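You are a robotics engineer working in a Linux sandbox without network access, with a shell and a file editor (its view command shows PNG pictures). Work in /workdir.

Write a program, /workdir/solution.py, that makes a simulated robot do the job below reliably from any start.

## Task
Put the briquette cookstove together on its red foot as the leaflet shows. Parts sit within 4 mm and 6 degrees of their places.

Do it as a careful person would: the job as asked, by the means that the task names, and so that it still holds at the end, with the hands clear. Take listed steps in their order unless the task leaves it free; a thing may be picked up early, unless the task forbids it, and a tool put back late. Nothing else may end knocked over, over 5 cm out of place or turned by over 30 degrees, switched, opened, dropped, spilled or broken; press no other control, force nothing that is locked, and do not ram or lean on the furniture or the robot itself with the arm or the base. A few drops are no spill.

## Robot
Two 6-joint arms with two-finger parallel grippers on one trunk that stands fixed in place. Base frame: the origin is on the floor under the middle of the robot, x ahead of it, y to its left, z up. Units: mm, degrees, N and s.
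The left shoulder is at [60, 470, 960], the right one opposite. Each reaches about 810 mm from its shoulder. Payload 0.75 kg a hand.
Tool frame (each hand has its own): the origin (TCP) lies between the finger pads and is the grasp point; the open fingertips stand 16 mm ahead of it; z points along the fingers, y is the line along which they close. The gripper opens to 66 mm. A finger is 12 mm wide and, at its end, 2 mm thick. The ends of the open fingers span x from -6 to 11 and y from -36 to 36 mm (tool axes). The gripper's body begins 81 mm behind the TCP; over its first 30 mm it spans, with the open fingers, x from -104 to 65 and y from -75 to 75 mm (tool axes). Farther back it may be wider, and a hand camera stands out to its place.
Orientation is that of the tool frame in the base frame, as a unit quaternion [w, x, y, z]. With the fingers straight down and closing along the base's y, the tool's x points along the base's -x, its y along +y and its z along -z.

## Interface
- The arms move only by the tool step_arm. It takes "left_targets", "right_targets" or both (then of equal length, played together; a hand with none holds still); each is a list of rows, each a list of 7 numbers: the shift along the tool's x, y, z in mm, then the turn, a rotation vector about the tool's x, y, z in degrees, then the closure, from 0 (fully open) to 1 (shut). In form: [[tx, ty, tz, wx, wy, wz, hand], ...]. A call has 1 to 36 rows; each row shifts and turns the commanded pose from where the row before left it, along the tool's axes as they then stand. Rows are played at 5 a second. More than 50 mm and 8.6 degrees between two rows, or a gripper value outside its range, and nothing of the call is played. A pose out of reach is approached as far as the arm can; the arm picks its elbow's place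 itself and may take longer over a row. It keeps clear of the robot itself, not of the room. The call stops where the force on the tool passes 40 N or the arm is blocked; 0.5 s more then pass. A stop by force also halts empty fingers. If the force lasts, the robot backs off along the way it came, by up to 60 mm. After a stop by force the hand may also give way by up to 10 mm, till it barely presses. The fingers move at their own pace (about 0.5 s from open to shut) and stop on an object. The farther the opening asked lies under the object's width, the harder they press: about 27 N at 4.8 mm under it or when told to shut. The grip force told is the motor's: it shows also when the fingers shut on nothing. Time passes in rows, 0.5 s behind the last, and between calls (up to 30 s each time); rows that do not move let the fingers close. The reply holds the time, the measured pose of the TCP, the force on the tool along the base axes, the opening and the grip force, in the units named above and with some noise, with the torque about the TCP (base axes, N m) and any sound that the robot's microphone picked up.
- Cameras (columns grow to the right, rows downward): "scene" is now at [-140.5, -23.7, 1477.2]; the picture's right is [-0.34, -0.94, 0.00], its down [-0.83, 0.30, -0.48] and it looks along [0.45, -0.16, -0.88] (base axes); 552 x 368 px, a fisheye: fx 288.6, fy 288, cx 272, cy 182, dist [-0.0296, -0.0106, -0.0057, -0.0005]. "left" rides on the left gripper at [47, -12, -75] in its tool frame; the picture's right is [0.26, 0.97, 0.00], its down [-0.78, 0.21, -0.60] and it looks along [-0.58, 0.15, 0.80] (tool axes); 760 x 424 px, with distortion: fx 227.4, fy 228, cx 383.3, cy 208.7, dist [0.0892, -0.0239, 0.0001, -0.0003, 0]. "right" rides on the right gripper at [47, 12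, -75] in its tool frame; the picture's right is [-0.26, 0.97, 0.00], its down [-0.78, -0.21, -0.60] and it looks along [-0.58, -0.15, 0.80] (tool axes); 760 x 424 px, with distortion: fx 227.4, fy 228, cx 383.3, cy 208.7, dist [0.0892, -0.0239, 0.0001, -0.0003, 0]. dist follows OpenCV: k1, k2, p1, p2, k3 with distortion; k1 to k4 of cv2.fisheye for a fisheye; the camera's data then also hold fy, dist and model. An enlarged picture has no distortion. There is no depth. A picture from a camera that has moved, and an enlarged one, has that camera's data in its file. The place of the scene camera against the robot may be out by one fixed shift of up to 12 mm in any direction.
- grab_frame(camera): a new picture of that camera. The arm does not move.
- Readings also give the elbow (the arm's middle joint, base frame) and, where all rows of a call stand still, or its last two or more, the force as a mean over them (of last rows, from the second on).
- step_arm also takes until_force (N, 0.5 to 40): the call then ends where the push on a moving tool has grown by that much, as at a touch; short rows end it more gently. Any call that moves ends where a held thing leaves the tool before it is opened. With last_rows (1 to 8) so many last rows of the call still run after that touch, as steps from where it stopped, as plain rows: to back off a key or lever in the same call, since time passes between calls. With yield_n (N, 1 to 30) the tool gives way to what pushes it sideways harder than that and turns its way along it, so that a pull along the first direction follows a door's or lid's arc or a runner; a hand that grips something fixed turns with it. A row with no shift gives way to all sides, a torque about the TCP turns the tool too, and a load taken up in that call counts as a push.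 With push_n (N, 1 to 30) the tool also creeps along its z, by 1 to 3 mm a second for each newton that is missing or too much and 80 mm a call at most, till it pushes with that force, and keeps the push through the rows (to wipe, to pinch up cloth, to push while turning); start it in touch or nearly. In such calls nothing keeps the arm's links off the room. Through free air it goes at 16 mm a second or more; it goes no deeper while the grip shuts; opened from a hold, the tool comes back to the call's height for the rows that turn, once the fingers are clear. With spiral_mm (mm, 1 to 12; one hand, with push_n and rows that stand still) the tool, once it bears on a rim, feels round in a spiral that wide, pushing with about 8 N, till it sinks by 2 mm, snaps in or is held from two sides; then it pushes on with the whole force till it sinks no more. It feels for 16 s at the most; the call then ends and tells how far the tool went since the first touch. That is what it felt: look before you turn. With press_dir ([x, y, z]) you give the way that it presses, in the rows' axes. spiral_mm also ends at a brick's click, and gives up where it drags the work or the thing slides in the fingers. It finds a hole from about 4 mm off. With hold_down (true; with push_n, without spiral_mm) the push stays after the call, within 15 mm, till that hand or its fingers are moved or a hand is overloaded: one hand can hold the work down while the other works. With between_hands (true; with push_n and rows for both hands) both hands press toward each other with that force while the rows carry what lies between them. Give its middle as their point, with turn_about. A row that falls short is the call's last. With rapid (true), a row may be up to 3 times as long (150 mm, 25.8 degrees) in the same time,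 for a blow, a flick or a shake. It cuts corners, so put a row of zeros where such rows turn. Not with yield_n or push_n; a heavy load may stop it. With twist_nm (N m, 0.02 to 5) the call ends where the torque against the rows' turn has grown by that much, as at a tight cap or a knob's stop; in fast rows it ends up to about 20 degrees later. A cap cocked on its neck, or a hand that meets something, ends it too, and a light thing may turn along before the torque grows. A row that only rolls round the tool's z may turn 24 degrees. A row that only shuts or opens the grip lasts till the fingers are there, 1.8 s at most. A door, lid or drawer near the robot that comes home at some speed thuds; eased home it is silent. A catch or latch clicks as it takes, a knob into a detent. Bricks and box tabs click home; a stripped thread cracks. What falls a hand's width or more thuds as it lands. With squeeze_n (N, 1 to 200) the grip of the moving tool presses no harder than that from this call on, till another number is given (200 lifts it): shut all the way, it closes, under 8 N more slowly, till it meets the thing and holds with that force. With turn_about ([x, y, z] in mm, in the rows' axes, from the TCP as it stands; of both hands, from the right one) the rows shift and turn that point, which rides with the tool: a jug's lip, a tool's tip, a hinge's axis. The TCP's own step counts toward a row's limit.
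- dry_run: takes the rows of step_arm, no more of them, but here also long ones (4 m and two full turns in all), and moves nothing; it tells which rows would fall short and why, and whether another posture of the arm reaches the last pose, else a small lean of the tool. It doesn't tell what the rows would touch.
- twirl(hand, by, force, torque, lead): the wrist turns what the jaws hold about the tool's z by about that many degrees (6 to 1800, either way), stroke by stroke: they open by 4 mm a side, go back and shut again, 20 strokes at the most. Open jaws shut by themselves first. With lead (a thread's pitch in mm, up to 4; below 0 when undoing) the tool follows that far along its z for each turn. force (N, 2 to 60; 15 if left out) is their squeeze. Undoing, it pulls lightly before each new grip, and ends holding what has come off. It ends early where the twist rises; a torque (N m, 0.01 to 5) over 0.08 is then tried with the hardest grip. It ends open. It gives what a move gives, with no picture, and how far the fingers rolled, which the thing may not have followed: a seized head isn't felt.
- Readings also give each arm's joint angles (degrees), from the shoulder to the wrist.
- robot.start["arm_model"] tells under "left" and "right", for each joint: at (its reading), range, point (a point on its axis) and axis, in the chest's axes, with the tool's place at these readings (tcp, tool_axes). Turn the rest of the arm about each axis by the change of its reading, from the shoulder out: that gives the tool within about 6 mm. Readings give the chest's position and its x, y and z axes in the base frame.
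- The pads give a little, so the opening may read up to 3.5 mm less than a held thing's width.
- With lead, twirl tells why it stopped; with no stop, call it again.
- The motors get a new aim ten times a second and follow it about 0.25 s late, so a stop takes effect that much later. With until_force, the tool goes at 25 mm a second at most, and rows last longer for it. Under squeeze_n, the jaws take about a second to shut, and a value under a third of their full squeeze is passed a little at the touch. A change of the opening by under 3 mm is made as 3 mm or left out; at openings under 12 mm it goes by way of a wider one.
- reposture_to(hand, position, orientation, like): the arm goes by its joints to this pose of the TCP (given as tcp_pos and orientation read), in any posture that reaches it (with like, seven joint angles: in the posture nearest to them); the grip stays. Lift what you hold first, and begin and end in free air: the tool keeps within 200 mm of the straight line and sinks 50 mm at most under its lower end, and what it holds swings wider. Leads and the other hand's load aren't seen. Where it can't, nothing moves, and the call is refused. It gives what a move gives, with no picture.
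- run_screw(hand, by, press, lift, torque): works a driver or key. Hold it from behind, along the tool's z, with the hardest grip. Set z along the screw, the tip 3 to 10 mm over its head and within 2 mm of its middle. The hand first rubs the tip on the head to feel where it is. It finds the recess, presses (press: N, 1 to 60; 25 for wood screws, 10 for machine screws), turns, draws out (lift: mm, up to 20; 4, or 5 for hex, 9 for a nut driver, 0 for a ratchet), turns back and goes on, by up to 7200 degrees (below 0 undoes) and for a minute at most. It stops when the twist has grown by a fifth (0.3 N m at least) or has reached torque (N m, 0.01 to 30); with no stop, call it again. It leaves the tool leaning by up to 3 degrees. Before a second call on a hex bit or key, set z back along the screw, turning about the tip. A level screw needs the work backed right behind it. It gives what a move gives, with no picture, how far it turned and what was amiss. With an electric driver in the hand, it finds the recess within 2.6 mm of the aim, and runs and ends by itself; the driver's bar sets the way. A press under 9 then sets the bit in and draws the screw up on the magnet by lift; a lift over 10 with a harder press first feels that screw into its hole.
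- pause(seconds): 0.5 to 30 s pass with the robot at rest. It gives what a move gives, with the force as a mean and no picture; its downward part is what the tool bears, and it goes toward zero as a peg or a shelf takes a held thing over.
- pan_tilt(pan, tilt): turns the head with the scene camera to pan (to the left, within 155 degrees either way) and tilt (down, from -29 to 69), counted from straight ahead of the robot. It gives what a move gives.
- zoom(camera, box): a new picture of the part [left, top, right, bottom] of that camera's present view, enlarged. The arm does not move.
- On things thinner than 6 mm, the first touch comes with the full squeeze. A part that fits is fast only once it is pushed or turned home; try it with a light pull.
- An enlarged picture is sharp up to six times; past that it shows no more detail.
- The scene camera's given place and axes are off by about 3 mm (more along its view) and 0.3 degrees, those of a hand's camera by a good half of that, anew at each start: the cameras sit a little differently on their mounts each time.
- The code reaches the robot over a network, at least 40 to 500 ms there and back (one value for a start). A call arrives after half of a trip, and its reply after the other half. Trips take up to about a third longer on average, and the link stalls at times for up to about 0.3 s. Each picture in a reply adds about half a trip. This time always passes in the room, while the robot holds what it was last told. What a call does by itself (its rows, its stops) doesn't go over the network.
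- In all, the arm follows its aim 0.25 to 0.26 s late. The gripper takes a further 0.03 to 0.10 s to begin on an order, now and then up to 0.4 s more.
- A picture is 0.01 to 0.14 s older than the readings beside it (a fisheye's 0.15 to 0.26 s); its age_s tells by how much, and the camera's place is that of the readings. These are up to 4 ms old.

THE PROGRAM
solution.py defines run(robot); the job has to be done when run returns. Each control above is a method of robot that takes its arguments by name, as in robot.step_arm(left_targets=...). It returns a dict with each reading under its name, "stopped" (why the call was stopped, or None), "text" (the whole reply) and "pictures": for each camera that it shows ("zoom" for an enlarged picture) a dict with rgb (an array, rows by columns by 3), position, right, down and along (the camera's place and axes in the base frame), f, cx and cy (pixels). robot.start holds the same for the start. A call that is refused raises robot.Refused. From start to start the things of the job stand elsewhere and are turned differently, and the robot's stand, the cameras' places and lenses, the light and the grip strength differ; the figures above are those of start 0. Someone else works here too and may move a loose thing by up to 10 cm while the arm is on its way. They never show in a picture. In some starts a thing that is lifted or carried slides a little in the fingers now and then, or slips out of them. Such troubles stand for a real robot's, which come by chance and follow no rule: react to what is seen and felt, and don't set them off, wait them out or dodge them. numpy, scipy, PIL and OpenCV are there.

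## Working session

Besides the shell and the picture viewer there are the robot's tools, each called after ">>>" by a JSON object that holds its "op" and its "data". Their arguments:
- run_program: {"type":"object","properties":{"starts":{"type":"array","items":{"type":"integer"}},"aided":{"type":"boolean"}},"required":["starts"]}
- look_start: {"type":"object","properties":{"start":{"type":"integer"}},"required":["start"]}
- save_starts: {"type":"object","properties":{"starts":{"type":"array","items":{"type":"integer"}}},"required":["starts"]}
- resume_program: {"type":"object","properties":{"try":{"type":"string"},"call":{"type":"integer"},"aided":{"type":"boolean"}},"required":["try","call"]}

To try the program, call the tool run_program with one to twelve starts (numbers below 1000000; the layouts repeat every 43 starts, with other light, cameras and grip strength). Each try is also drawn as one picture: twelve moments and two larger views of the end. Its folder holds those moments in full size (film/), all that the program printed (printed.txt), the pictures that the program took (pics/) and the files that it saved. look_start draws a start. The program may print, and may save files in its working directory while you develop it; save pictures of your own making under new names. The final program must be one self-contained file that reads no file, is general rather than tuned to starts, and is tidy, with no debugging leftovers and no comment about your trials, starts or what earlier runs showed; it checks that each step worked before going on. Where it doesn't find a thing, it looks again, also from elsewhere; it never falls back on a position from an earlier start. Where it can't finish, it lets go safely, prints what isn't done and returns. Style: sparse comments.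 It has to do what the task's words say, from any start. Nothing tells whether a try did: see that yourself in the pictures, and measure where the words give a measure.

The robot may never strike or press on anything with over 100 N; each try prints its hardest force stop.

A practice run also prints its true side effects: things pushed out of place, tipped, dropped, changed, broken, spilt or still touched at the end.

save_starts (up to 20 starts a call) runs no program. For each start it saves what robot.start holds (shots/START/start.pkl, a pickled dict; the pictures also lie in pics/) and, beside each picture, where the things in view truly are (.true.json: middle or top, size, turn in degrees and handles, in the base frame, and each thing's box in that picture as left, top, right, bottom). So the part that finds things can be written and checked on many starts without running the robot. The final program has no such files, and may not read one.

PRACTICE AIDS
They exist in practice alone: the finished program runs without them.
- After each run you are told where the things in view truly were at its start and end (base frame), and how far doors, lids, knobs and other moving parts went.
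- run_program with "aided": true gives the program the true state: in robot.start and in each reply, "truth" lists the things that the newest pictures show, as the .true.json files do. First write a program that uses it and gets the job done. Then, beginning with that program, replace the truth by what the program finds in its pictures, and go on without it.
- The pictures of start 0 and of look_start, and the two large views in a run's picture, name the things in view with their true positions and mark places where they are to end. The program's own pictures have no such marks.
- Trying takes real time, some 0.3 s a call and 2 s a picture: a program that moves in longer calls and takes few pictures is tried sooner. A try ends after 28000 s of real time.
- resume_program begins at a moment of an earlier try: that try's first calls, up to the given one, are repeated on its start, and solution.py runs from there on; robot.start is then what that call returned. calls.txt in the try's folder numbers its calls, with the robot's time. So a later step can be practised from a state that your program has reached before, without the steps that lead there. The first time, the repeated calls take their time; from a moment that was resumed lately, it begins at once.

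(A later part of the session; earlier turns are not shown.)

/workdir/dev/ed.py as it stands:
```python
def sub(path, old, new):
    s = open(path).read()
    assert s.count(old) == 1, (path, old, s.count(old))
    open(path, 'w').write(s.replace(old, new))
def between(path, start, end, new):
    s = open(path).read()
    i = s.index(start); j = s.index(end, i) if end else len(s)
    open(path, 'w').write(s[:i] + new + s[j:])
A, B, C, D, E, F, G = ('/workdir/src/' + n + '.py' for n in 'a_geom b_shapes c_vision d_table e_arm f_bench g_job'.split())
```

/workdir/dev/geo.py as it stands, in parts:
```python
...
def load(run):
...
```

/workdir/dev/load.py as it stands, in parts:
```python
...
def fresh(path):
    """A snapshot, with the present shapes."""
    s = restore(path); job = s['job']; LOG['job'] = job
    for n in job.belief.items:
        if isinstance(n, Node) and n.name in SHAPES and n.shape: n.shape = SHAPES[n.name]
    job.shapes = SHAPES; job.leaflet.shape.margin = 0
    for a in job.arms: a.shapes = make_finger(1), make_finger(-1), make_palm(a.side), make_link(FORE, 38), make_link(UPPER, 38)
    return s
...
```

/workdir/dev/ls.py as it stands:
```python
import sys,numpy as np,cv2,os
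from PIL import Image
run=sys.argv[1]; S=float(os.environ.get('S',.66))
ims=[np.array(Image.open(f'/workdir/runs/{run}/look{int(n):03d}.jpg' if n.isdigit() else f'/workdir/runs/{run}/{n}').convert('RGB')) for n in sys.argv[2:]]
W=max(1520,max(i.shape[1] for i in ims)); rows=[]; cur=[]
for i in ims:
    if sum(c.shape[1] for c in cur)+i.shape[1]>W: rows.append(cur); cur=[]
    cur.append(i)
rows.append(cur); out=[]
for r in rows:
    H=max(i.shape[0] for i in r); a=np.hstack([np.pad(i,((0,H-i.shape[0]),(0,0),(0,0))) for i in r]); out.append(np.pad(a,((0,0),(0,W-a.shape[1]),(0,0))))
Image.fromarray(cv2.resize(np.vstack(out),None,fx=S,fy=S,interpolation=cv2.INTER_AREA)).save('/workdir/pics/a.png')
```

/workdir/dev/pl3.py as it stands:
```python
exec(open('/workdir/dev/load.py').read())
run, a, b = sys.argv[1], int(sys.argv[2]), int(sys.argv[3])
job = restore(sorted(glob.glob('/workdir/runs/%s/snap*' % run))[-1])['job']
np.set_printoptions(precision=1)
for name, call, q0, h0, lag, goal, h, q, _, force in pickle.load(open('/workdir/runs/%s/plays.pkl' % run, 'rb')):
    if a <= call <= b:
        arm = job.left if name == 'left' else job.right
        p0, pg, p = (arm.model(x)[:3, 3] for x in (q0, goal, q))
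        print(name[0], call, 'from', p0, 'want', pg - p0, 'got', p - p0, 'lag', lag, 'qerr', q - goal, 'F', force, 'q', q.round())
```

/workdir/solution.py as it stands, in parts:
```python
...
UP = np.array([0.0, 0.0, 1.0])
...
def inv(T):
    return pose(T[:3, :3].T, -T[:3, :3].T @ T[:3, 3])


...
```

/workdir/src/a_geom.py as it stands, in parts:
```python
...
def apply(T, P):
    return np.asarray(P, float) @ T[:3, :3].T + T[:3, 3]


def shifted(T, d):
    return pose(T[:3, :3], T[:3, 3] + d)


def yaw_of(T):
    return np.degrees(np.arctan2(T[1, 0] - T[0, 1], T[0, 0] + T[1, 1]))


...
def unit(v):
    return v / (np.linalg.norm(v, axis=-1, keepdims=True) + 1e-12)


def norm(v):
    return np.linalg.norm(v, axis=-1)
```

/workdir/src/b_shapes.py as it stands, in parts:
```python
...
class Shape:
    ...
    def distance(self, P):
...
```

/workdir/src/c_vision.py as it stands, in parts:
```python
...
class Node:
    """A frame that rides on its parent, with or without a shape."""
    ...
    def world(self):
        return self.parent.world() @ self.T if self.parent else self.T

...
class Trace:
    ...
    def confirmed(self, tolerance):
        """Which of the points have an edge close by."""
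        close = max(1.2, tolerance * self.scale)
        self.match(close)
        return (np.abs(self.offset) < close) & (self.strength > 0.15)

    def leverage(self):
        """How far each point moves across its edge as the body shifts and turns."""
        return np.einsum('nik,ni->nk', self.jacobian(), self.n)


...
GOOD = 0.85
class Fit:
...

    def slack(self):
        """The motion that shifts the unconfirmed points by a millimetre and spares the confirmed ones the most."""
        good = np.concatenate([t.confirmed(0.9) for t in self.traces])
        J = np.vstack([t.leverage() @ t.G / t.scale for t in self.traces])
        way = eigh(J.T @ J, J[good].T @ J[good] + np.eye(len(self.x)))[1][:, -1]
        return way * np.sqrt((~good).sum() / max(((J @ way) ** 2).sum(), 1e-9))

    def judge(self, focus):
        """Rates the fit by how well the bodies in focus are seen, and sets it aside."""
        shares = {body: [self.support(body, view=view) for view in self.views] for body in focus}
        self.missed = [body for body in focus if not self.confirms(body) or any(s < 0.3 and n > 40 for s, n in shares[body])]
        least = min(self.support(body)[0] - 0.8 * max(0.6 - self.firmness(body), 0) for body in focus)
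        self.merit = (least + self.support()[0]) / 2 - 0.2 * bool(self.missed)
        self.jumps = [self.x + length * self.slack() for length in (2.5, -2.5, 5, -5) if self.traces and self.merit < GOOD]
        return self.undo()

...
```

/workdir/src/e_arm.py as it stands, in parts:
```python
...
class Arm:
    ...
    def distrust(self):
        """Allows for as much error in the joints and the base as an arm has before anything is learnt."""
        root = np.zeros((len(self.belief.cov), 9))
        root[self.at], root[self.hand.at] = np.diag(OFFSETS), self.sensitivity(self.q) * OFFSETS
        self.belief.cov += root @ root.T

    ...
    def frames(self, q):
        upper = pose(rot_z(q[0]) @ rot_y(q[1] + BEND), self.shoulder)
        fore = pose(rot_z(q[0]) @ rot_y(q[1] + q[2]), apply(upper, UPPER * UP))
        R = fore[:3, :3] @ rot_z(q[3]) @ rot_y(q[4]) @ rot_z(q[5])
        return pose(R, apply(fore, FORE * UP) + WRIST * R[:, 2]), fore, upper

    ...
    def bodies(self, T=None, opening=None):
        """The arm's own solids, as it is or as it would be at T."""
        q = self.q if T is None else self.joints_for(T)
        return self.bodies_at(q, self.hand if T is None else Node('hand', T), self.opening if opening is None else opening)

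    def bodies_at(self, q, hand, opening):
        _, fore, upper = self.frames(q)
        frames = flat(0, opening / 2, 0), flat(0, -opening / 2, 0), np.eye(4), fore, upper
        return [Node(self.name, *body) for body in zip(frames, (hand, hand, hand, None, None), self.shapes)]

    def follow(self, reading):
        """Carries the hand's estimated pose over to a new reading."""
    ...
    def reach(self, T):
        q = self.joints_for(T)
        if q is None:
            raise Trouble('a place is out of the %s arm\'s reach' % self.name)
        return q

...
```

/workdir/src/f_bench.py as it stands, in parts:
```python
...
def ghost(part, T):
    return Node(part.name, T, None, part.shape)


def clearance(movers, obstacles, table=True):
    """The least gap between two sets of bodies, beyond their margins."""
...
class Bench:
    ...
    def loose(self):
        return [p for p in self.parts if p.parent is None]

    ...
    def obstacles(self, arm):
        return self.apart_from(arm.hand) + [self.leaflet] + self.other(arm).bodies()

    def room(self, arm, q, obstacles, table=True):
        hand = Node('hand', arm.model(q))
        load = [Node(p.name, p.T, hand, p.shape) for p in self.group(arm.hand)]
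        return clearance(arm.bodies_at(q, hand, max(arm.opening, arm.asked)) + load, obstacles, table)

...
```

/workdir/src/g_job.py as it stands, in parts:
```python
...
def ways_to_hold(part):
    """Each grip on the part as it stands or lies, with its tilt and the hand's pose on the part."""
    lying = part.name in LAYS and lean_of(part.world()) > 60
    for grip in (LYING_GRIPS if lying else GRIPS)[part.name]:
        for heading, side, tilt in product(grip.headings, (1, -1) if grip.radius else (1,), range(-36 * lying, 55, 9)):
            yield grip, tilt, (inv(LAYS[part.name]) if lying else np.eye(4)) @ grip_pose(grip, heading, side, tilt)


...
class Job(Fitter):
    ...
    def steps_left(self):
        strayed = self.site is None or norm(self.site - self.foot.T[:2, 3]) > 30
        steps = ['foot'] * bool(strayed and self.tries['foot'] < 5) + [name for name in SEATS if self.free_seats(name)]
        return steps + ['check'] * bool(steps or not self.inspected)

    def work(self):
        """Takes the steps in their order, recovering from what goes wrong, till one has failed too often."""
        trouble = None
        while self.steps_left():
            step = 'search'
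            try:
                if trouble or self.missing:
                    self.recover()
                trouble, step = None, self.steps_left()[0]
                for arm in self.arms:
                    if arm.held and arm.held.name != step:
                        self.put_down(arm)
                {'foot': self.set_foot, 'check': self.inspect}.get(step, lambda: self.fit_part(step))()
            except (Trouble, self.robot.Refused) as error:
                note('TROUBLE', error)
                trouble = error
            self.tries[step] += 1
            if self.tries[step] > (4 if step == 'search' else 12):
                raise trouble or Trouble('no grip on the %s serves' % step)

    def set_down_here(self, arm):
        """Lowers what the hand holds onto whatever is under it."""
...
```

```bash
cd /workdir && cat > /tmp/e2.py <<'E'
exec(open('/workdir/dev/ed.py').read())
between(C, "    def slack(self)", "    def judge(self", '''    def jumps_on(self):
        """Other places to start from: along the motion that shifts the unconfirmed points and spares the confirmed."""
        good = np.concatenate([t.confirmed(0.9) for t in self.traces])
        J = np.vstack([t.leverage() @ t.G / t.scale for t in self.traces])
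        way = eigh(J.T @ J, J[good].T @ J[good] + np.eye(len(self.x)))[1][:, -1]
        way *= np.sqrt((~good).sum() / max(((J @ way) ** 2).sum(), 1e-9))
        return [self.x + length * way for length in (2.5, -2.5, 5, -5)]

''')
sub(C, "        self.jumps = [self.x + length * self.slack() for length in (2.5, -2.5, 5, -5) if self.traces and self.merit < GOOD]\n",
 "        self.jumps = self.jumps_on() if self.traces and self.merit < GOOD else []\n")
sub(G, """        trouble = None
        while self.steps_left():""", """        trouble, setbacks = None, Counter()
        while self.steps_left():""")
sub(G, """                trouble = error
""", """                trouble = error
                setbacks[step] += 1
                if setbacks[step] % 4 == 2:
                    for arm in self.arms:
                        arm.distrust()
""")
E
python /tmp/e2.py; grep -n "STOPPED\|TROUBLE\|plan\|draw" runs/022_start17/log.txt | cut -c1-200; awk '$1>=270 && $1<=310' runs/022_start17/log.txt | cut -c1-180; python dev/pl3.py 022_start17 272 305 | cut -c1-230
```

```text
53: 91  105 plan left cup 2.31 width 58 low 8 tilt 18.0
73:134  173 plan left pillar 0.9 width 12 low 30 tilt 27.0
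96:178  240 plan left pillar 0.54 width 12 low 30 tilt 18.0
119:224  307 plan left pillar 0.05 width 12 low 30 tilt 0.0
143:273  381 plan left grate 1.55 width 8.3 low 7.5 tilt 18.0
147:286  405 STOPPED stopped in row 3 (left hand): the force on the tool passed its limit at 40 N (the readings are from after the stop); the commanded pose is now the measured one
148:286  405 TROUBLE the left arm was stopped in row 3 (left hand): the force on the tool passed its limit at 40 N (the readings are from after the stop); the commanded pose is now the measured one
149:289  410 STOPPED stopped in row 5 (left hand): the arm was blocked; the commanded pose is now the measured one
150:289  410 TROUBLE the left arm was stopped in row 5 (left hand): the arm was blocked; the commanded pose is now the measured one
151:292  416 STOPPED stopped in row 6 (left hand): the force on the tool passed its limit at 40 N (the readings are from after the stop); the commanded pose is now the measured one
152:292  416 TROUBLE the left arm was stopped in row 6 (left hand): the force on the tool passed its limit at 40 N (the readings are from after the stop); the commanded pose is now the measured one
172:331  476 plan left liner 0.33 width 8 low 52 tilt 9.0
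195:371  532 plan right jacket 1.65 width 3 low 77 tilt 0.0
221:420  615 plan right ring 0.31 width 44 low 18 tilt 18.0
245:467  694 plan right rest 1.27 width 6 low 24 tilt 27.0
268:509  763 plan right rest 2.42 width 42 low 28 tilt 9.0
289:547  827 plan right rest 0.54 width 6 low 24 tilt 0.0
270  381    look056 pillar [3.5, 3.1] |l 0.97/70 d0.6,0.3|r 0.99/73 d0.4,0.5 all 0.96 firm 0.88
270  381    look057 pillar [5.2, 5.0] |l 0.97/70 d3.8,1.3|r 0.99/73 d4.1,1.5 all 0.96 firm 0.88
270  381 released pillar [-0.4  0.3  0.   0.3  0.3  0.2] 0.97
273  381 plan left grate 1.55 width 8.3 low 7.5 tilt 18.0
275  389    look058 grate [6.3] |l 1.00/77 d2.0,0.1 all 1.00 firm 0.89
279  393    look059 grate [1.7] |l 1.00/60 d0.1,0.1 all 1.00 firm 0.92
282  398 at grip [-0.7 -0.2 -0.6]
286  405 STOPPED stopped in row 3 (left hand): the force on the tool passed its limit at 40 N (the readings are from after the stop); the commanded pose is now the measured one
286  405 TROUBLE the left arm was stopped in row 3 (left hand): the force on the tool passed its limit at 40 N (the readings are from after the stop); the commanded pose is now the
289  410 STOPPED stopped in row 5 (left hand): the arm was blocked; the commanded pose is now the measured one
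289  410 TROUBLE the left arm was stopped in row 5 (left hand): the arm was blocked; the commanded pose is now the measured one
292  416 STOPPED stopped in row 6 (left hand): the force on the tool passed its limit at 40 N (the readings are from after the stop); the commanded pose is now the measured one
292  416 TROUBLE the left arm was stopped in row 6 (left hand): the force on the tool passed its limit at 40 N (the readings are from after the stop); the commanded pose is now the
296  420    look060 grate [9.2] |l 0.99/74 d3.1,7.1 all 0.99 firm 0.92
296  420 held [ 1.9  0.5 -2.3  0.1 -6.7 -2.4] 7.4
308  452    look061 grate+foot [1.9, 4.3] |l 0.97/68 d1.2,2.4|r 0.95/88 d2.4,2.8|l 0.86/21 d1.6,0.5|r 0.90/137 d0.5,0.0 all 0.93 firm 0.88 0.81
308  452 align [-5.8 -4.4 36.8] 4.68
l 274 from [373.3  14.  853. ] want [293.3 191.3 -43.9] got [292.7 187.  -43.9] lag [-0.2 -0.8 -0.1 -0.3  0.1  0.1] qerr [-0.1  0.5 -1.1 -0.9  0.6  0.4] F [ 2.6 -1.7  2.6] q [-24.  60.  41.  -0.  61.  -8.]
l 276 from [665.4 200.9 809.2] want [  0.3   4.5 -15.1] got [ -0.2   3.3 -13.9] lag [-0.1 -1.2  0.7  0.3 -0.3 -0.2] qerr [ 0.  -0.1 -0.  -0.5  0.1  0.2] F [ 3.  -1.5  2.8] q [-24.  61.  42.   0.  60.  -8.]
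l 277 from [665.2 204.2 795.3] want [ 0.4  1.3 -5.7] got [-1.5  2.7 -9.8] lag [-0.1 -1.1  0.7  0.7 -0.4 -0.3] qerr [ 0.1  0.4 -0.2 -0.   0.6  0.1] F [-15.6   6.5   1.9] q [-24.  62.  42.   1.  60.  -8.]
l 278 from [663.7 206.9 785.5] want [ 2.  -1.5  1.1] got [ 2.5 -1.   0.7] lag [-0.1 -1.4  0.8  0.7 -0.8 -0.4] qerr [-0.   0.   0.1  0.3 -0.2 -0.3] F [-9.5  4.4  2. ] q [-24.  62.  42.   1.  59.  -9.]
l 280 from [665.6 205.8 786.4] want [  0.2  -0.4 -12. ] got [ 2.6 -1.6 -6.4] lag [-0.1 -1.4  0.8  0.5 -0.6 -0.2] qerr [-0.  -0.8  0.7  0.  -1.  -0.2] F [ 3.8 -1.3  2.5] q [-24.  62.  43.   1.  57.  -9.]
l 281 from [668.2 204.1 780. ] want [-2.4  1.2 -9.5] got [-3.7  0.5 -9.7] lag [-0.1 -0.9  0.3  0.5  0.1 -0. ] qerr [-0.  -0.   0.  -0.4  0.3  0.3] F [-10.2   5.7   2.4] q [-24.  63.  42.   1.  58.  -8.]
l 282 from [664.5 204.6 770.3] want [ 1.4  0.7 -4.5] got [ 0.7  0.5 -5.1] lag [-0.1 -0.9  0.3  0.8 -0.1 -0.2] qerr [-0.   0.3 -0.5 -0.   0.6  0.2] F [-15.1   6.8   1.9] q [-24.  64.  42.   1.  57.  -8.]
l 284 from [666.6 204.8 764.9] want [ 0.  0. 42.] got [-9.3  5.1  1.9] lag [-0.1 -1.1  0.7  0.8 -0.6 -0.4] qerr [ 0.   3.4  0.5  0.1 -0.6 -0.3] F [ 19.9  -9.2 -14.4] q [-24.  64.  41.   1.  61.  -8.]
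l 285 from [657.4 209.9 766.8] want [ 9.3 -5.1 40.1] got [ 1.9 -0.6  8.4] lag [-0.1 -2.1  0.3  0.7 -0.2 -0.1] qerr [ 0.1  3.3 -1.1  0.1  1.1  0.3] F [ 15.9  -7.2 -14.3] q [-24.  64.  40.   1.  62.  -8.]
l 287 from [657.9 210.  773.8] want [0. 0. 0.] got [-0.9  0.8 -2.7] lag [-0.1 -1.2  0.7  0.3 -0.3 -0.2] qerr [ 0.1 -0.   0.6 -0.1 -0.4  0.2] F [13.1 -5.7 -4.2] q [-24.  64.  41.   1.  62.  -8.]
l 288 from [657.  210.8 771.1] want [ 0.  0. 42.] got [-11.6   5.3  -2.3] lag [-0.1 -1.2  0.7  0.3 -0.3 -0.2] qerr [ 0.   3.1  2.   0.  -1.6  0.1] F [ 22.  -10.5 -16.9] q [-24.  63.  42.   1.  65.  -7.]
l 290 from [644.2 217.  772.5] want [0. 0. 0.] got [-0.7  0.3 -2.6] lag [-0.1 -1.2  0.7  0.3 -0.3 -0.2] qerr [ 0.   0.1  0.3 -0.  -0.3  0.1] F [13.  -5.7 -3.4] q [-24.  63.  41.   1.  66.  -8.]
l 291 from [643.4 217.3 769.9] want [ 0. -0. 42.] got [-9.9  5.2  5. ] lag [-0.1 -1.2  0.7  0.3 -0.3 -0.2] qerr [-0.   3.   0.9  0.3 -0.5 -0.2] F [ 16.1  -5.9 -14.1] q [-24.  63.  41.   1.  70.  -8.]
l 293 from [634.  221.9 778.5] want [0. 0. 0.] got [-0.1  0.3 -1.7] lag [-0.1 -1.2  0.7  0.3 -0.3 -0.2] qerr [ 0.   0.1  0.2 -0.  -0.3  0.1] F [11.8 -6.1 -4.1] q [-24.  63.  41.   1.  71.  -7.]
l 294 from [633.9 222.2 776.8] want [ 0. -0. 42.] got [-2.5  2.2 33.6] lag [-0.1 -1.2  0.7  0.3 -0.3 -0.2] qerr [ 0.  -0.   1.6  0.3 -1.1 -0.3] F [ 0.9  0.1 -9.1] q [-24.  60.  40.   1.  75.  -7.]
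l 295 from [631.4 224.3 810.4] want [ 2.5 -2.2  8.4] got [ 1.  -0.8  4.4] lag [-0.1 -1.2 -0.4  0.1  0.4  0. ] qerr [ 0.  -0.2  1.1  0.2 -0.6  0.1] F [ 0.4 -0.9 -9.3] q [-24.  59.  40.   1.  75.  -7.]
l 298 from [632.2 223.4 815.1] want [-351.9  366.2  214.9] got [-355.1  368.   220. ] lag [-0.1 -1.1 -1.1 -0.   0.9 -0. ] qerr [ 2.  -1.7  0.4 -1.5 -0.5  2.3] F [ 8.   3.7 -0.6] q [ 34. -24. 119.  -3.  84.   5.]
r 299 from [ 495.3 -190.9  827.3] want [-213.3 -398.5  203. ] got [-215.1 -398.1  208.5] lag [ 0.  -0.6 -0.  -0.4 -0.3  0.1] qerr [-0.7 -1.2 -0.2  0.6  0.3 -0.6] F [ 5.5 -3.6  2.7] q [-31. -25. 120.   4.  83.  -5.]
l 305 from [ 277.1  591.4 1035.1] want [ 137.5 -572.5 -159.8] got [ 130.2 -574.3 -163.1] lag [-1.1 -0.  -1.4  1.   1.2 -1.1] qerr [-1.5  0.2  0.5  2.3  0.3 -1.9] F [-6.5 12.1 -3. ] q [-57.  42.  62.  11.  71. -71.]
```

```bash
cd /workdir && awk '$1>=372 && $1<=415' runs/022_start21/log.txt | cut -c1-180; python dev/pl3.py 022_start21 380 400 | cut -c1-230; grep gauge runs/022_start13/log.txt
```

```text
372  498    down [0.4 0.2 0.4] [ 1.1 -0.1  2.4]
374  498    look099 jacket+grate [12.7, 12.8] |r 0.69/99 d0.8,0.5|l 0.96/231 d1.2,0.5|r 0.89/37 d0.2,0.1|l 0.84/82 d0.9,0.1 all 0.90 firm 0.58 0.51
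374  498    look100 grate [8.6, 9.7] |r 0.86/36 d0.2,0.2|l 0.81/84 d1.0,0.2 all 0.90 firm 0.45
374  498    look101 jacket+grate [32.8, 32.8] |r 0.68/97 d3.5,0.9|l 0.96/231 d3.5,0.9|r 0.89/37 d0.0,0.0|l 0.81/81 d0.5,0.1 all 0.90 firm 0.57 0.47
374  498    look102 jacket+grate [34.3, 34.3] |r 0.68/97 d9.8,0.9|l 0.96/232 d10.1,1.0|r 0.89/37 d0.1,0.0|l 0.81/81 d0.5,0.1 all 0.90 firm 0.57 0.47
374  498    look103 jacket+grate [35.8, 35.8] |r 0.56/95 d19.5,3.6|l 0.90/166 d19.6,3.6|r 0.97/33 d0.0,0.0|l 0.81/78 d0.2,0.0 all 0.87 firm 0.46 0.47
374  498    look104 jacket+grate [31.3, 31.3] |r 0.68/97 d9.5,0.9|l 0.96/232 d9.3,1.0|r 0.89/37 d0.0,0.0|l 0.81/81 d0.5,0.1 all 0.90 firm 0.57 0.47
374  498 align [-0.2  0.9  0.9] 0.66
379  511    look105 jacket [6.0, 5.4] |r 0.99/112 d0.4,0.9|l 0.92/253 d1.0,0.9 all 0.90 firm 0.86
379  511    look106 jacket [8.2, 7.9] |r 1.00/114 d1.4,0.5|l 0.91/247 d0.4,0.4 all 0.90 firm 0.83
379  511 released jacket [-0.1  0.9  0.4  0.4  0.  -1.1] 0.92
382  511 plan right ring 0.66 width 44 low 18 tilt 18.0
385  524    look107 ring [6.5] |r 0.96/113 d1.7,0.2 all 0.97 firm 0.81
388  526    look108 ring [1.5] |r 0.96/108 d0.1,0.1 all 0.97 firm 0.79
395  535 STOPPED stopped in row 2 (right hand): the force on the tool passed its limit at 41 N (the readings are from after the stop); the commanded pose is now the measured one
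395  535 TROUBLE the right arm was stopped in row 2 (right hand): the force on the tool passed its limit at 41 N (the readings are from after the stop); the commanded pose is now t
408  550 plan right ring 0.67 width 44 low 18 tilt 18.0
410  558    look109 ring [5.8] |r 0.96/114 d0.2,0.1 all 0.95 firm 0.80
413  561    look110 ring [1.4] |r 0.96/112 d0.1,0.0 all 0.97 firm 0.79
r 384 from [384.8 -24.  961.8] want [  58.1 -365.  -140.1] got [  60.2 -362.5 -139.3] lag [-0.1 -0.4 -0.1  0.3 -0.2 -0.3] qerr [-0.3  0.2 -0.2  1.7  0.2 -1.3] F [-0.8 -0.2  3.2] q [   3.   21.  114.   26.   48. -113.]
r 386 from [ 445.8 -385.8  821.3] want [ -6.7  -3.6 -14.2] got [ -6.8  -1.  -14.1] lag [ 0.1 -0.6  0.1 -0.7 -0.3  0.6] qerr [ 0.2  0.1 -0.   0.7  0.1 -0.6] F [1.3 0.1 2.3] q [   4.   22.  116.   26.   45. -114.]
r 387 from [ 438.9 -386.8  807.1] want [ 0.1 -2.6 -4.7] got [-0.8 -1.9 -5.2] lag [-0.  -0.7  0.1 -1.2 -0.3  1. ] qerr [0.1 0.1 0.  0.1 0.1 0.1] F [1.5 0.8 1.8] q [   4.   23.  116.   26.   44. -114.]
r 389 from [ 439.5 -387.8  801.7] want [ -0.4  -1.6 -12. ] got [ -0.8  -0.8 -11.7] lag [-0.1 -0.7  0.  -1.3 -0.4  1. ] qerr [ 0.   0.  -0.1  0.1  0.3  0.4] F [ 0.9 -0.6  3. ] q [   4.   25.  116.   27.   42. -115.]
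r 390 from [ 438.8 -388.7  790. ] want [ 0.3 -0.8 -8.9] got [ 1.6 -0.5 -7.1] lag [-0.1 -0.7  0.1 -1.3 -0.6  0.7] qerr [ 0.  -0.2 -0.   0.1 -0.1 -0. ] F [ 0.8 -1.5  6.6] q [   4.   26.  116.   27.   41. -116.]
r 391 from [ 440.3 -389.1  782.9] want [-1.2 -0.3 -4.1] got [ 0.  -0.1 -0.2] lag [-0.1 -0.5  0.1 -1.4 -0.6  0.7] qerr [-0.  -0.7  0.1  0.1  0.   0.1] F [ 0.7 -0.7 10.6] q [   4.   26.  116.   28.   41. -116.]
r 392 from [ 440.3 -389.2  782.7] want [-1.3 -0.2 -6. ] got [ 0.4 -0.3 -0.3] lag [-0.1 -0.1  0.  -1.5 -0.6  0.6] qerr [-0.2 -0.8  0.1  0.4  0.4  0.1] F [-7.  -2.1 20.4] q [   3.   26.  116.   28.   41. -117.]
r 393 from [ 440.7 -389.5  782.4] want [-1.7  0.  -5.7] got [ 0.4  0.5 -0.1] lag [ 0.1  0.5 -0.  -1.8 -0.8  0.6] qerr [-0.1 -0.8 -0.   0.3  0.4 -0.2] F [-9.8 -4.3 28.3] q [   3.   26.  116.   28.   41. -117.]
r 394 from [ 441.1 -389.   782.3] want [-2.1 -0.4 -5.6] got [ 0.1  0.1 -0.2] lag [ 0.1  1.1  0.  -2.  -1.1  0.7] qerr [-0.  -0.8 -0.1  0.1  0.3  0. ] F [-10.1  -5.   33.5] q [   4.   26.  116.   28.   41. -117.]
r 396 from [ 440.8 -388.9  782.7] want [0. 0. 0.] got [-0.2  0.1  0.1] lag [ 0.1 -0.6  0.1 -0.7 -0.3  0.6] qerr [ 0.3 -0.1  0.1 -0.7 -0.2  0.9] F [ 1.5 -0.5  3.2] q [   4.   25.  116.   27.   41. -116.]
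r 397 from [ 440.6 -388.9  782.8] want [0. 0. 0.] got [-0.   0.1  0.1] lag [ 0.1 -0.6  0.1 -0.7 -0.3  0.6] qerr [ 0.1 -0.1  0.1 -0.3 -0.2  0.3] F [ 1.1 -1.7  3.6] q [   4.   25.  116.   27.   40. -115.]
r 399 from [ 440.6 -388.8  783. ] want [ 0.1  0.  41. ] got [ 1.  -1.2 42.1] lag [ 0.1 -0.6  0.1 -0.7 -0.3  0.6] qerr [ 0.2 -0.4  0.2 -0.9 -0.6  0.6] F [-0.3 -0.1 -6.5] q [   4.   19.  115.   23.   46. -110.]
l 400 from [367.8 208.5 865.8] want [-88.1 381.6 164.1] got [-90.2 383.4 166.7] lag [-0.2 -0.5 -0.1 -0.1 -0.3 -0.1] qerr [ 1.8 -0.9  0.2 -1.5 -0.3  2.2] F [5.9 3.3 2.7] q [ 32. -24. 120.  -3.  83.  -1.]
 21   26 gauge right True [ 0.8  1.   1.4  0.1  0.  -0. ] [3.9 3.3 4.9 1.9 2.1 1.4]
141  151 gauge left False [ 0.4 -0.1 -0.5 -0.1 -0.1 -0. ] [13.8 13.5 20.5  2.5  2.5  2.5]
188  216 gauge left False [-1.3 -0.6 -1.3  0.1 -0.3 -0.1] [ 8.1  9.4 11.3  1.7  2.   2.2]
237  274 gauge left False [-2.  -0.7 -0.9  0.1 -0.2  0. ] [6.3 7.5 8.5 1.4 1.9 2.2]
284  335 gauge left True [-1.6 -0.3  0.9  0.3 -0.2 -0.1] [3.  2.3 4.2 1.1 1.5 1.3]
```

```bash
cd /workdir && cat > dev/r1.py <<'E'
exec(open('/workdir/dev/load.py').read())
s = fresh('/workdir/runs/022_start21/snap0395_trouble.pkl'); job = s['job']; arm = job.right; ring = job.things['ring']
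H = inv(ring.world()) @ arm.hand.T
print(H.round(2)); print('opening', arm.opening)
for b in arm.bodies()[:2]:
    P = apply(inv(ring.world()) @ b.world(), b.shape.points)
    d = ring.shape.distance(P); i = d.argmin(); print(d[i], P[i], 'tip', P[:4].round(1))
    for dz in (3, 6):
        print(dz, ring.shape.distance(P - dz * UP).min())
for grip, tilt, G in ways_to_hold(ring):
    if grip.radius == 0:
        print(tilt, round(yaw_of(G)), [round(clearance(arm.bodies_at(arm.q, Node('hand', G), o)[:2], [ghost(ring, np.eye(4))], False) + 2, 1) for o in (44.5, 54, 58, 62, 66)])
E
python dev/r1.py; S=1 python dev/ls.py 022_start21 107 108 109 110
```

```text
[[-0.5 -0.9  0.2  1.4]
 [-0.8  0.5  0.3 -1.1]
 [-0.3 -0.  -0.9 42.9]
 [ 0.   0.   0.   1. ]]
opening 62.1
2.411578583510246 [-21.7  20.4  26.8] tip [[-21.7  20.4  26.8]
 [-23.1  21.2  26.8]
 [-26.5  12.2  23.7]
 [-27.9  13.   23.7]]
3 2.411578583510246
6 2.411578583510246
4.403656729281326 [ 31.8 -10.6  27.3] tip [[ 31.8 -10.6  27.3]
 [ 33.2 -11.4  27.3]
 [ 27.1 -18.8  24.2]
 [ 28.5 -19.6  24.2]]
3 4.403656729281326
6 4.403656729281326
0 0 [np.float64(0.3), np.float64(1.9), np.float64(2.9), np.float64(3.9), np.float64(4.9)]
9 0 [np.float64(0.3), np.float64(1.5), np.float64(2.5), np.float64(3.5), np.float64(4.4)]
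18 0 [np.float64(0.3), np.float64(1.1), np.float64(2.1), np.float64(3.1), np.float64(3.6)]
27 0 [np.float64(0.3), np.float64(0.8), np.float64(1.8), np.float64(2.5), np.float64(2.5)]
36 0 [np.float64(0.2), np.float64(0.6), np.float64(1.1), np.float64(1.1), np.float64(1.3)]
45 0 [np.float64(-0.4), np.float64(-0.5), np.float64(-0.5), np.float64(-0.0), np.float64(1.0)]
54 0 [np.float64(-1.8), np.float64(-2.0), np.float64(-1.0), np.float64(-0.6), np.float64(-0.6)]
0 0 [np.float64(0.3), np.float64(1.1), np.float64(1.5), np.float64(2.5), np.float64(3.5)]
9 60 [np.float64(0.3), np.float64(1.5), np.float64(2.5), np.float64(3.1), np.float64(4.1)]
18 60 [np.float64(0.3), np.float64(1.7), np.float64(2.7), np.float64(3.7), np.float64(4.7)]
27 60 [np.float64(0.3), np.float64(1.5), np.float64(2.5), np.float64(3.5), np.float64(4.5)]
36 60 [np.float64(0.2), np.float64(1.5), np.float64(2.5), np.float64(3.5), np.float64(4.5)]
45 60 [np.float64(0.2), np.float64(1.6), np.float64(2.6), np.float64(3.6), np.float64(4.6)]
54 60 [np.float64(0.2), np.float64(1.8), np.float64(2.8), np.float64(3.8), np.float64(4.8)]
```

View /workdir/pics/a.png

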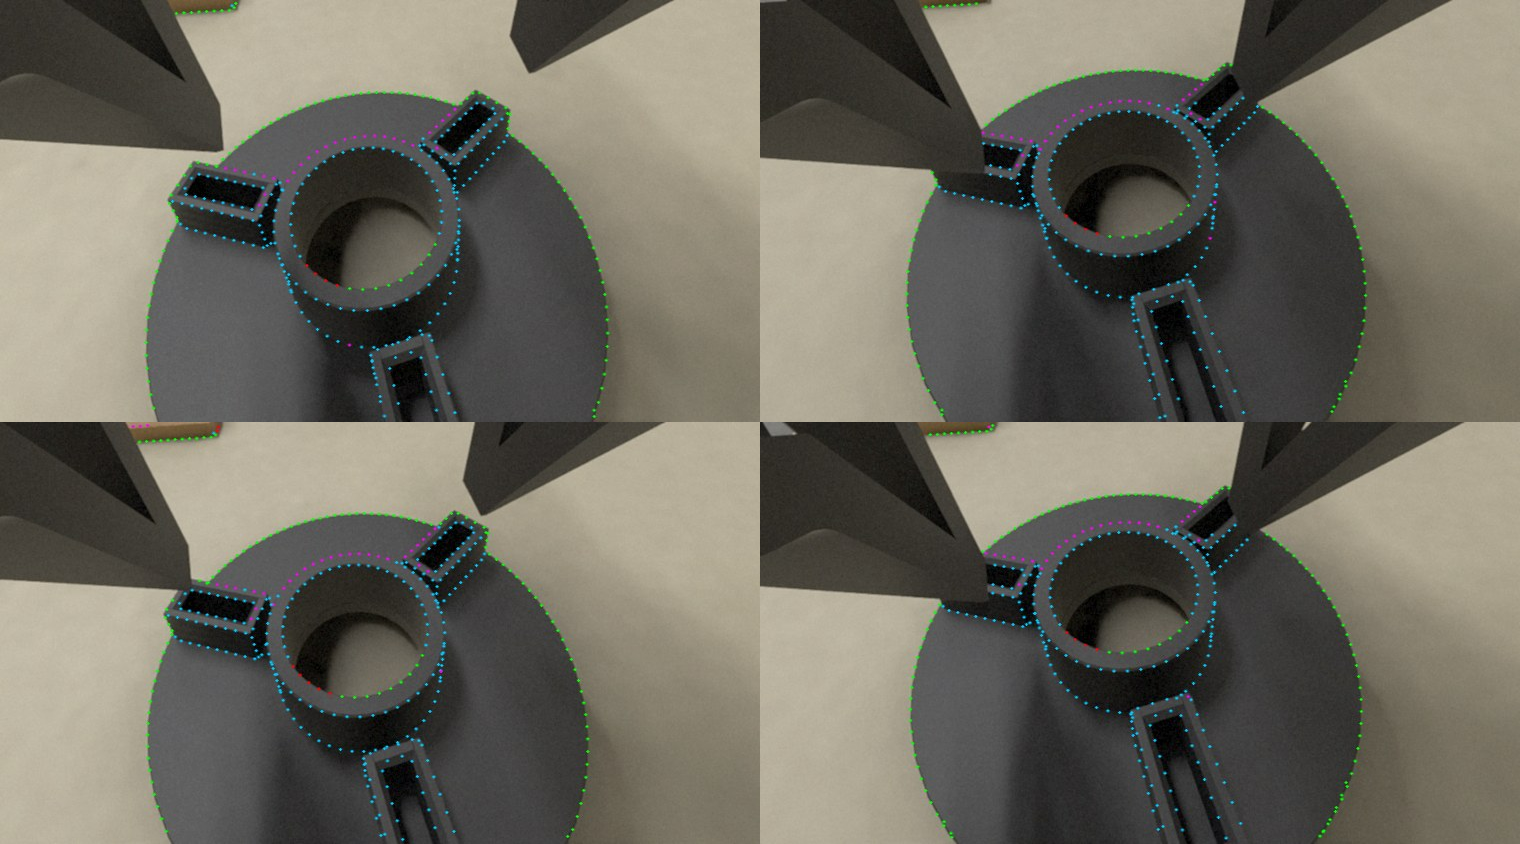

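```bash
cd /workdir && cat > dev/r2.py <<'E'
exec(open('/workdir/dev/load.py').read())
s = fresh('/workdir/runs/022_start17/snap0286_trouble.pkl'); job = s['job']; arm = job.left
for p in job.loose(): print(p.name, p.T[:2,3])
print('held', arm.held.world()[:3,3])
for name, call, q0, h0, lag, goal, h, q, _, force in pickle.load(open('/workdir/runs/022_start17/plays.pkl', 'rb')):
    if name == 'left' and 284 <= call <= 295:
        out = (apply(arm.frames(q0)[0], -130 * UP) - arm.shoulder) * (1, 1, 0); print(call, norm(out), q0)
        if call == 284:
            arm.follow(arm.frames(q0)[0])
            for pull in (0, 10, 20, 30, norm(out) - 570):
                goal = shifted(arm.hand.T, 3 * UP - unit(out) * pull)
                print(pull, [(o.name, round(job.room(arm, arm.reach(goal), [o], False), 1)) for o in job.obstacles(arm) if job.room(arm, arm.reach(goal), [o], False) < 40])
E
python dev/r2.py; ls runs/022_start13/pics | grep "left.png"
```

```text
foot [419.7 -22.4]
ring [ 689.1 -466.8]
block [400.2 302.7]
holder [ 394.4 -300.7]
liner [521.3 186.5]
jacket [ 467.  -511.3]
held [643.7 171.4 748.3]
284 605.5159185198851 [-24.   64.2  41.6   1.   56.9  -8.3]
0 [('liner', np.float64(14.8)), ('leaflet', np.float64(23.2))]
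10 [('liner', np.float64(8.2)), ('leaflet', np.float64(32.4))]
20 [('liner', np.float64(3.0))]
30 [('liner', np.float64(-0.5))]
35.515918519885076 [('liner', np.float64(-1.5))]
285 602.050253557971 [-23.9  63.8  41.4   1.   60.8  -8.4]
287 603.1322601578685 [-24.   63.7  40.3   1.3  62.3  -8. ]
288 602.2291541500413 [-23.9  63.6  40.9   1.2  61.9  -7.8]
290 597.0374074477052 [-23.9  63.1  41.    1.2  66.3  -7.7]
291 596.5226682498306 [-23.9  63.2  41.4   1.2  66.   -7.6]
293 593.5494826370109 [-24.   62.7  40.4   1.3  70.9  -7.5]
294 593.3362102171898 [-23.9  62.7  40.6   1.3  70.6  -7.4]
295 591.2214730559007 [-23.9  59.6  40.3   1.5  74.6  -7.4]
000_left.png
135_left.png
163_left.png
216_left.png
269_left.png
319_left.png
```

```bash
cd /workdir && python - <<'E'
import json,numpy as np,glob
for n in range(30):
    th={}
    for f in glob.glob(f'/workdir/shots/{n}/pics/*.true.json'):
        for t in json.load(open(f))['things']:
            th[t['name']]=t
    if n==0: print(list(th.values())[0], list(th))
    out=[]
    for k,t in th.items():
        p=t.get('middle') or t.get('top')
        if any(w in k for w in ('grate','ring','jacket','liner','cup')) :
            d=min(np.hypot(p[0]-60,p[1]-s*470) for s in (1,-1)); out.append('%s %4.0f,%4.0f %3.0f%s'%(k.split()[-1][:6],p[0],p[1],d,'*' if d>620 else ' '))
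    print(n,' | '.join(sorted(out)))
E
grep -h "draw in" runs/02*/log.txt
```

```text
{'name': 'stove foot', 'centre': [559.0, 2.0, 756.0], 'size': [160.0, 160.0, 32.0], 'yaw': -93.0, 'tilt': 0, 'foot_top_z': [740.0, 772.0], 'box': [186, 117, 267, 143]} ['stove foot', 'ash cup', 'pillar', 'grate', 'clay liner', 'stove jacket', 'top ring', 'pot rest', 'pillar block', 'slotted holder']
473  605 draw in 589.81
283  357 draw in 614.97
320  396 draw in 600.61
458  600 draw in 596.74
322  437 draw in 619.85Traceback (most recent call last):
  File "<stdin>", line 12, in <module>
  File "<stdin>", line 12, in <genexpr>
TypeError: 'NoneType' object is not subscriptable
```

```bash
cd /workdir && python - <<'E'
import json,numpy as np,glob
for n in range(30):
    th={}
    for f in glob.glob(f'/workdir/shots/{n}/pics/*.true.json'):
        for t in json.load(open(f))['things']:
            th[t['name']]=t
    out=[]
    for k,t in th.items():
        p=t['centre']
        if any(w in k for w in ('grate','ring','jacket','liner','cup','foot')) :
            d=min(np.hypot(p[0]-60,p[1]-s*470) for s in (1,-1)); out.append('%s %4.0f,%4.0f %3.0f%s'%(k.split()[-1][:3],p[0],p[1],d,'*' if d>620 else ' '))
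    print('%2d'%n,' | '.join(sorted(out)))
E
grep "draw in" runs/02*/log.txt
```

```text
 0 cup  411, -43 553  | foo  559,   2 684* | gra  614, 197 618  | jac  521,-171 549  | lin  622, 340 577  | rin  581,-454 521 
 1 cup  632, -67 700* | foo  428, -20 581  | gra  513, 180 538  | jac  563,-244 551  | lin  538, 374 488  | rin  585,-451 525 
 2 cup  385, -19 556  | foo  534, -18 655* | gra  559, 210 563  | jac  547,-185 564  | lin  411, 478 351  | rin  658,-403 602 
 3 cup  289,  39 488  | foo  545,  59 636* | gra  503, 291 478  | jac  472,-160 516  | lin  506, 435 447  | rin  493,-437 434 
 4 cup  627,-168 642* | foo  464,-180 497  | gra  612,  95 667* | jac  664,-298 628* | lin  437,  -3 600  | rin  540,-465 480 
 5 cup  428,  93 527  | foo  586, -78 656* | gra  620, 169 636* | jac  413, -57 543  | lin  621, 348 574  | rin  653,-398 597 
 6 cup  350,  -8 545  | foo  523,-128 576  | gra  565,  98 627* | jac  640,-373 588  | lin  508, 349 464  | rin  384,-570 339 
 7 cup  536,-107 599  | foo  378, -29 544  | gra  483, 194 505  | jac  467,-283 448  | lin  646, 247 627* | rin  493,-464 433 
 8 cup  562,  10 681* | foo  414,-121 497  | gra  499, 180 526  | jac  587,-176 603  | lin  525, 380 474  | rin  506,-390 453 
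 9 cup  322,-265 333  | foo  572, -97 633* | gra  524, 174 550  | jac  408,-147 475  | lin  516, 365 468  | rin  438,-568 390 
10 cup  631, -72 696* | foo  439, -50 566  | gra  561, 174 582  | jac  527,-228 526  | lin  627, 339 582  | rin  531,-411 475 
11 cup  371, -82 497  | foo  512, -74 601  | gra  552,  96 618  | jac  600,-300 566  | lin  589, 253 572  | rin  447,-578 402 
12 cup  386, -53 529  | foo  568, -68 648* | gra  542, 165 570  | jac  636,-277 607  | lin  395,  61 529  | rin  587,-482 527 
13 cup  343, -61 497  | foo  533, -20 653* | gra  530, 151 568  | jac  630,-215 624* | lin  494, 333 455  | rin  678,-411 621*
14 cup  595, 243 581  | foo  408,-105 504  | gra  565,  81 637* | jac  584,-221 580  | lin  464, 349 422  | rin  430,-557 380 
15 cup  406, 226 423  | foo  529,  42 635* | gra  558, 282 532  | jac  580,-150 611  | lin  516, 437 457  | rin  659,-332 615 
16 cup  435, 238 441  | foo  552,  22 665* | gra  634, 237 619  | jac  636,-196 638* | lin  599, 392 545  | rin  726,-405 669*
17 cup  382, 165 444  | foo  523, -60 618  | gra  645, 169 658* | jac  449,-502 390  | lin  502, 191 523  | rin  671,-457 611 
18 cup  463,-130 527  | foo  645, -75 706* | gra  656, 171 667* | jac  470,  15 612  | lin  570, 359 522  | rin  649,-362 599 
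19 cup  352, -43 517  | foo  500,   6 639* | gra  529, 202 540  | jac  511,-188 532  | lin  658, 369 606  | rin  525,-345 482 
20 cup  388,-127 475  | foo  542,-112 600  | gra  429,  79 538  | jac  664,-318 623* | lin  582, 123 627* | rin  700,-485 640*
21 cup  505, -27 628* | foo  365,  53 517  | gra  576, 171 596  | jac  542,-190 557  | lin  404, 450 345  | rin  425,-389 374 
22 cup  528, 140 573  | foo  560, -48 654* | gra  683, 154 699* | jac  652,-246 633* | lin  598, 400 543  | rin  600,-435 541 
23 cup  361, -26 536  | foo  523,  -8 654* | gra  568, 190 580  | jac  548,-235 542  | lin  574, 332 532  | rin  657,-392 602 
24 cup  383,  20 554  | foo  521,-164 553  | gra  590,  31 688* | jac  556,-354 509  | lin  560, 198 569  | rin  694,-529 637*
25 cup  388, 489 329  | foo  368,-113 472  | gra  528, 226 528  | jac  377,-511 320  | lin  402,  55 538  | rin  546,-329 506 
26 cup  439,  15 592  | foo  621, -87 679* | gra  678, 135 703* | jac  532,-261 516  | lin  631, 356 582  | rin  612,-425 554 
27 cup  445, 458 385  | foo  600, -46 687* | gra  605, 186 615  | jac  712,-263 684* | lin  593, 374 542  | rin  609,-427 551 
28 cup  482, 346 440  | foo  445, -46 573  | gra  585, 178 601  | jac  528,-231 525  | lin  588, 365 538  | rin  490,-384 439 
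29 cup  396,-285 384  | foo  468,-101 550  | gra  527, 126 580  | jac  579,-297 547  | lin  654, 281 623* | rin  581,-484 521 
runs/022_start13/log.txt:473  605 draw in 589.81
runs/022_start22/log.txt:283  357 draw in 614.97
runs/022_start24/log.txt:320  396 draw in 600.61
runs/022_start24/log.txt:458  600 draw in 596.74
runs/022_start26/log.txt:322  437 draw in 619.85
```

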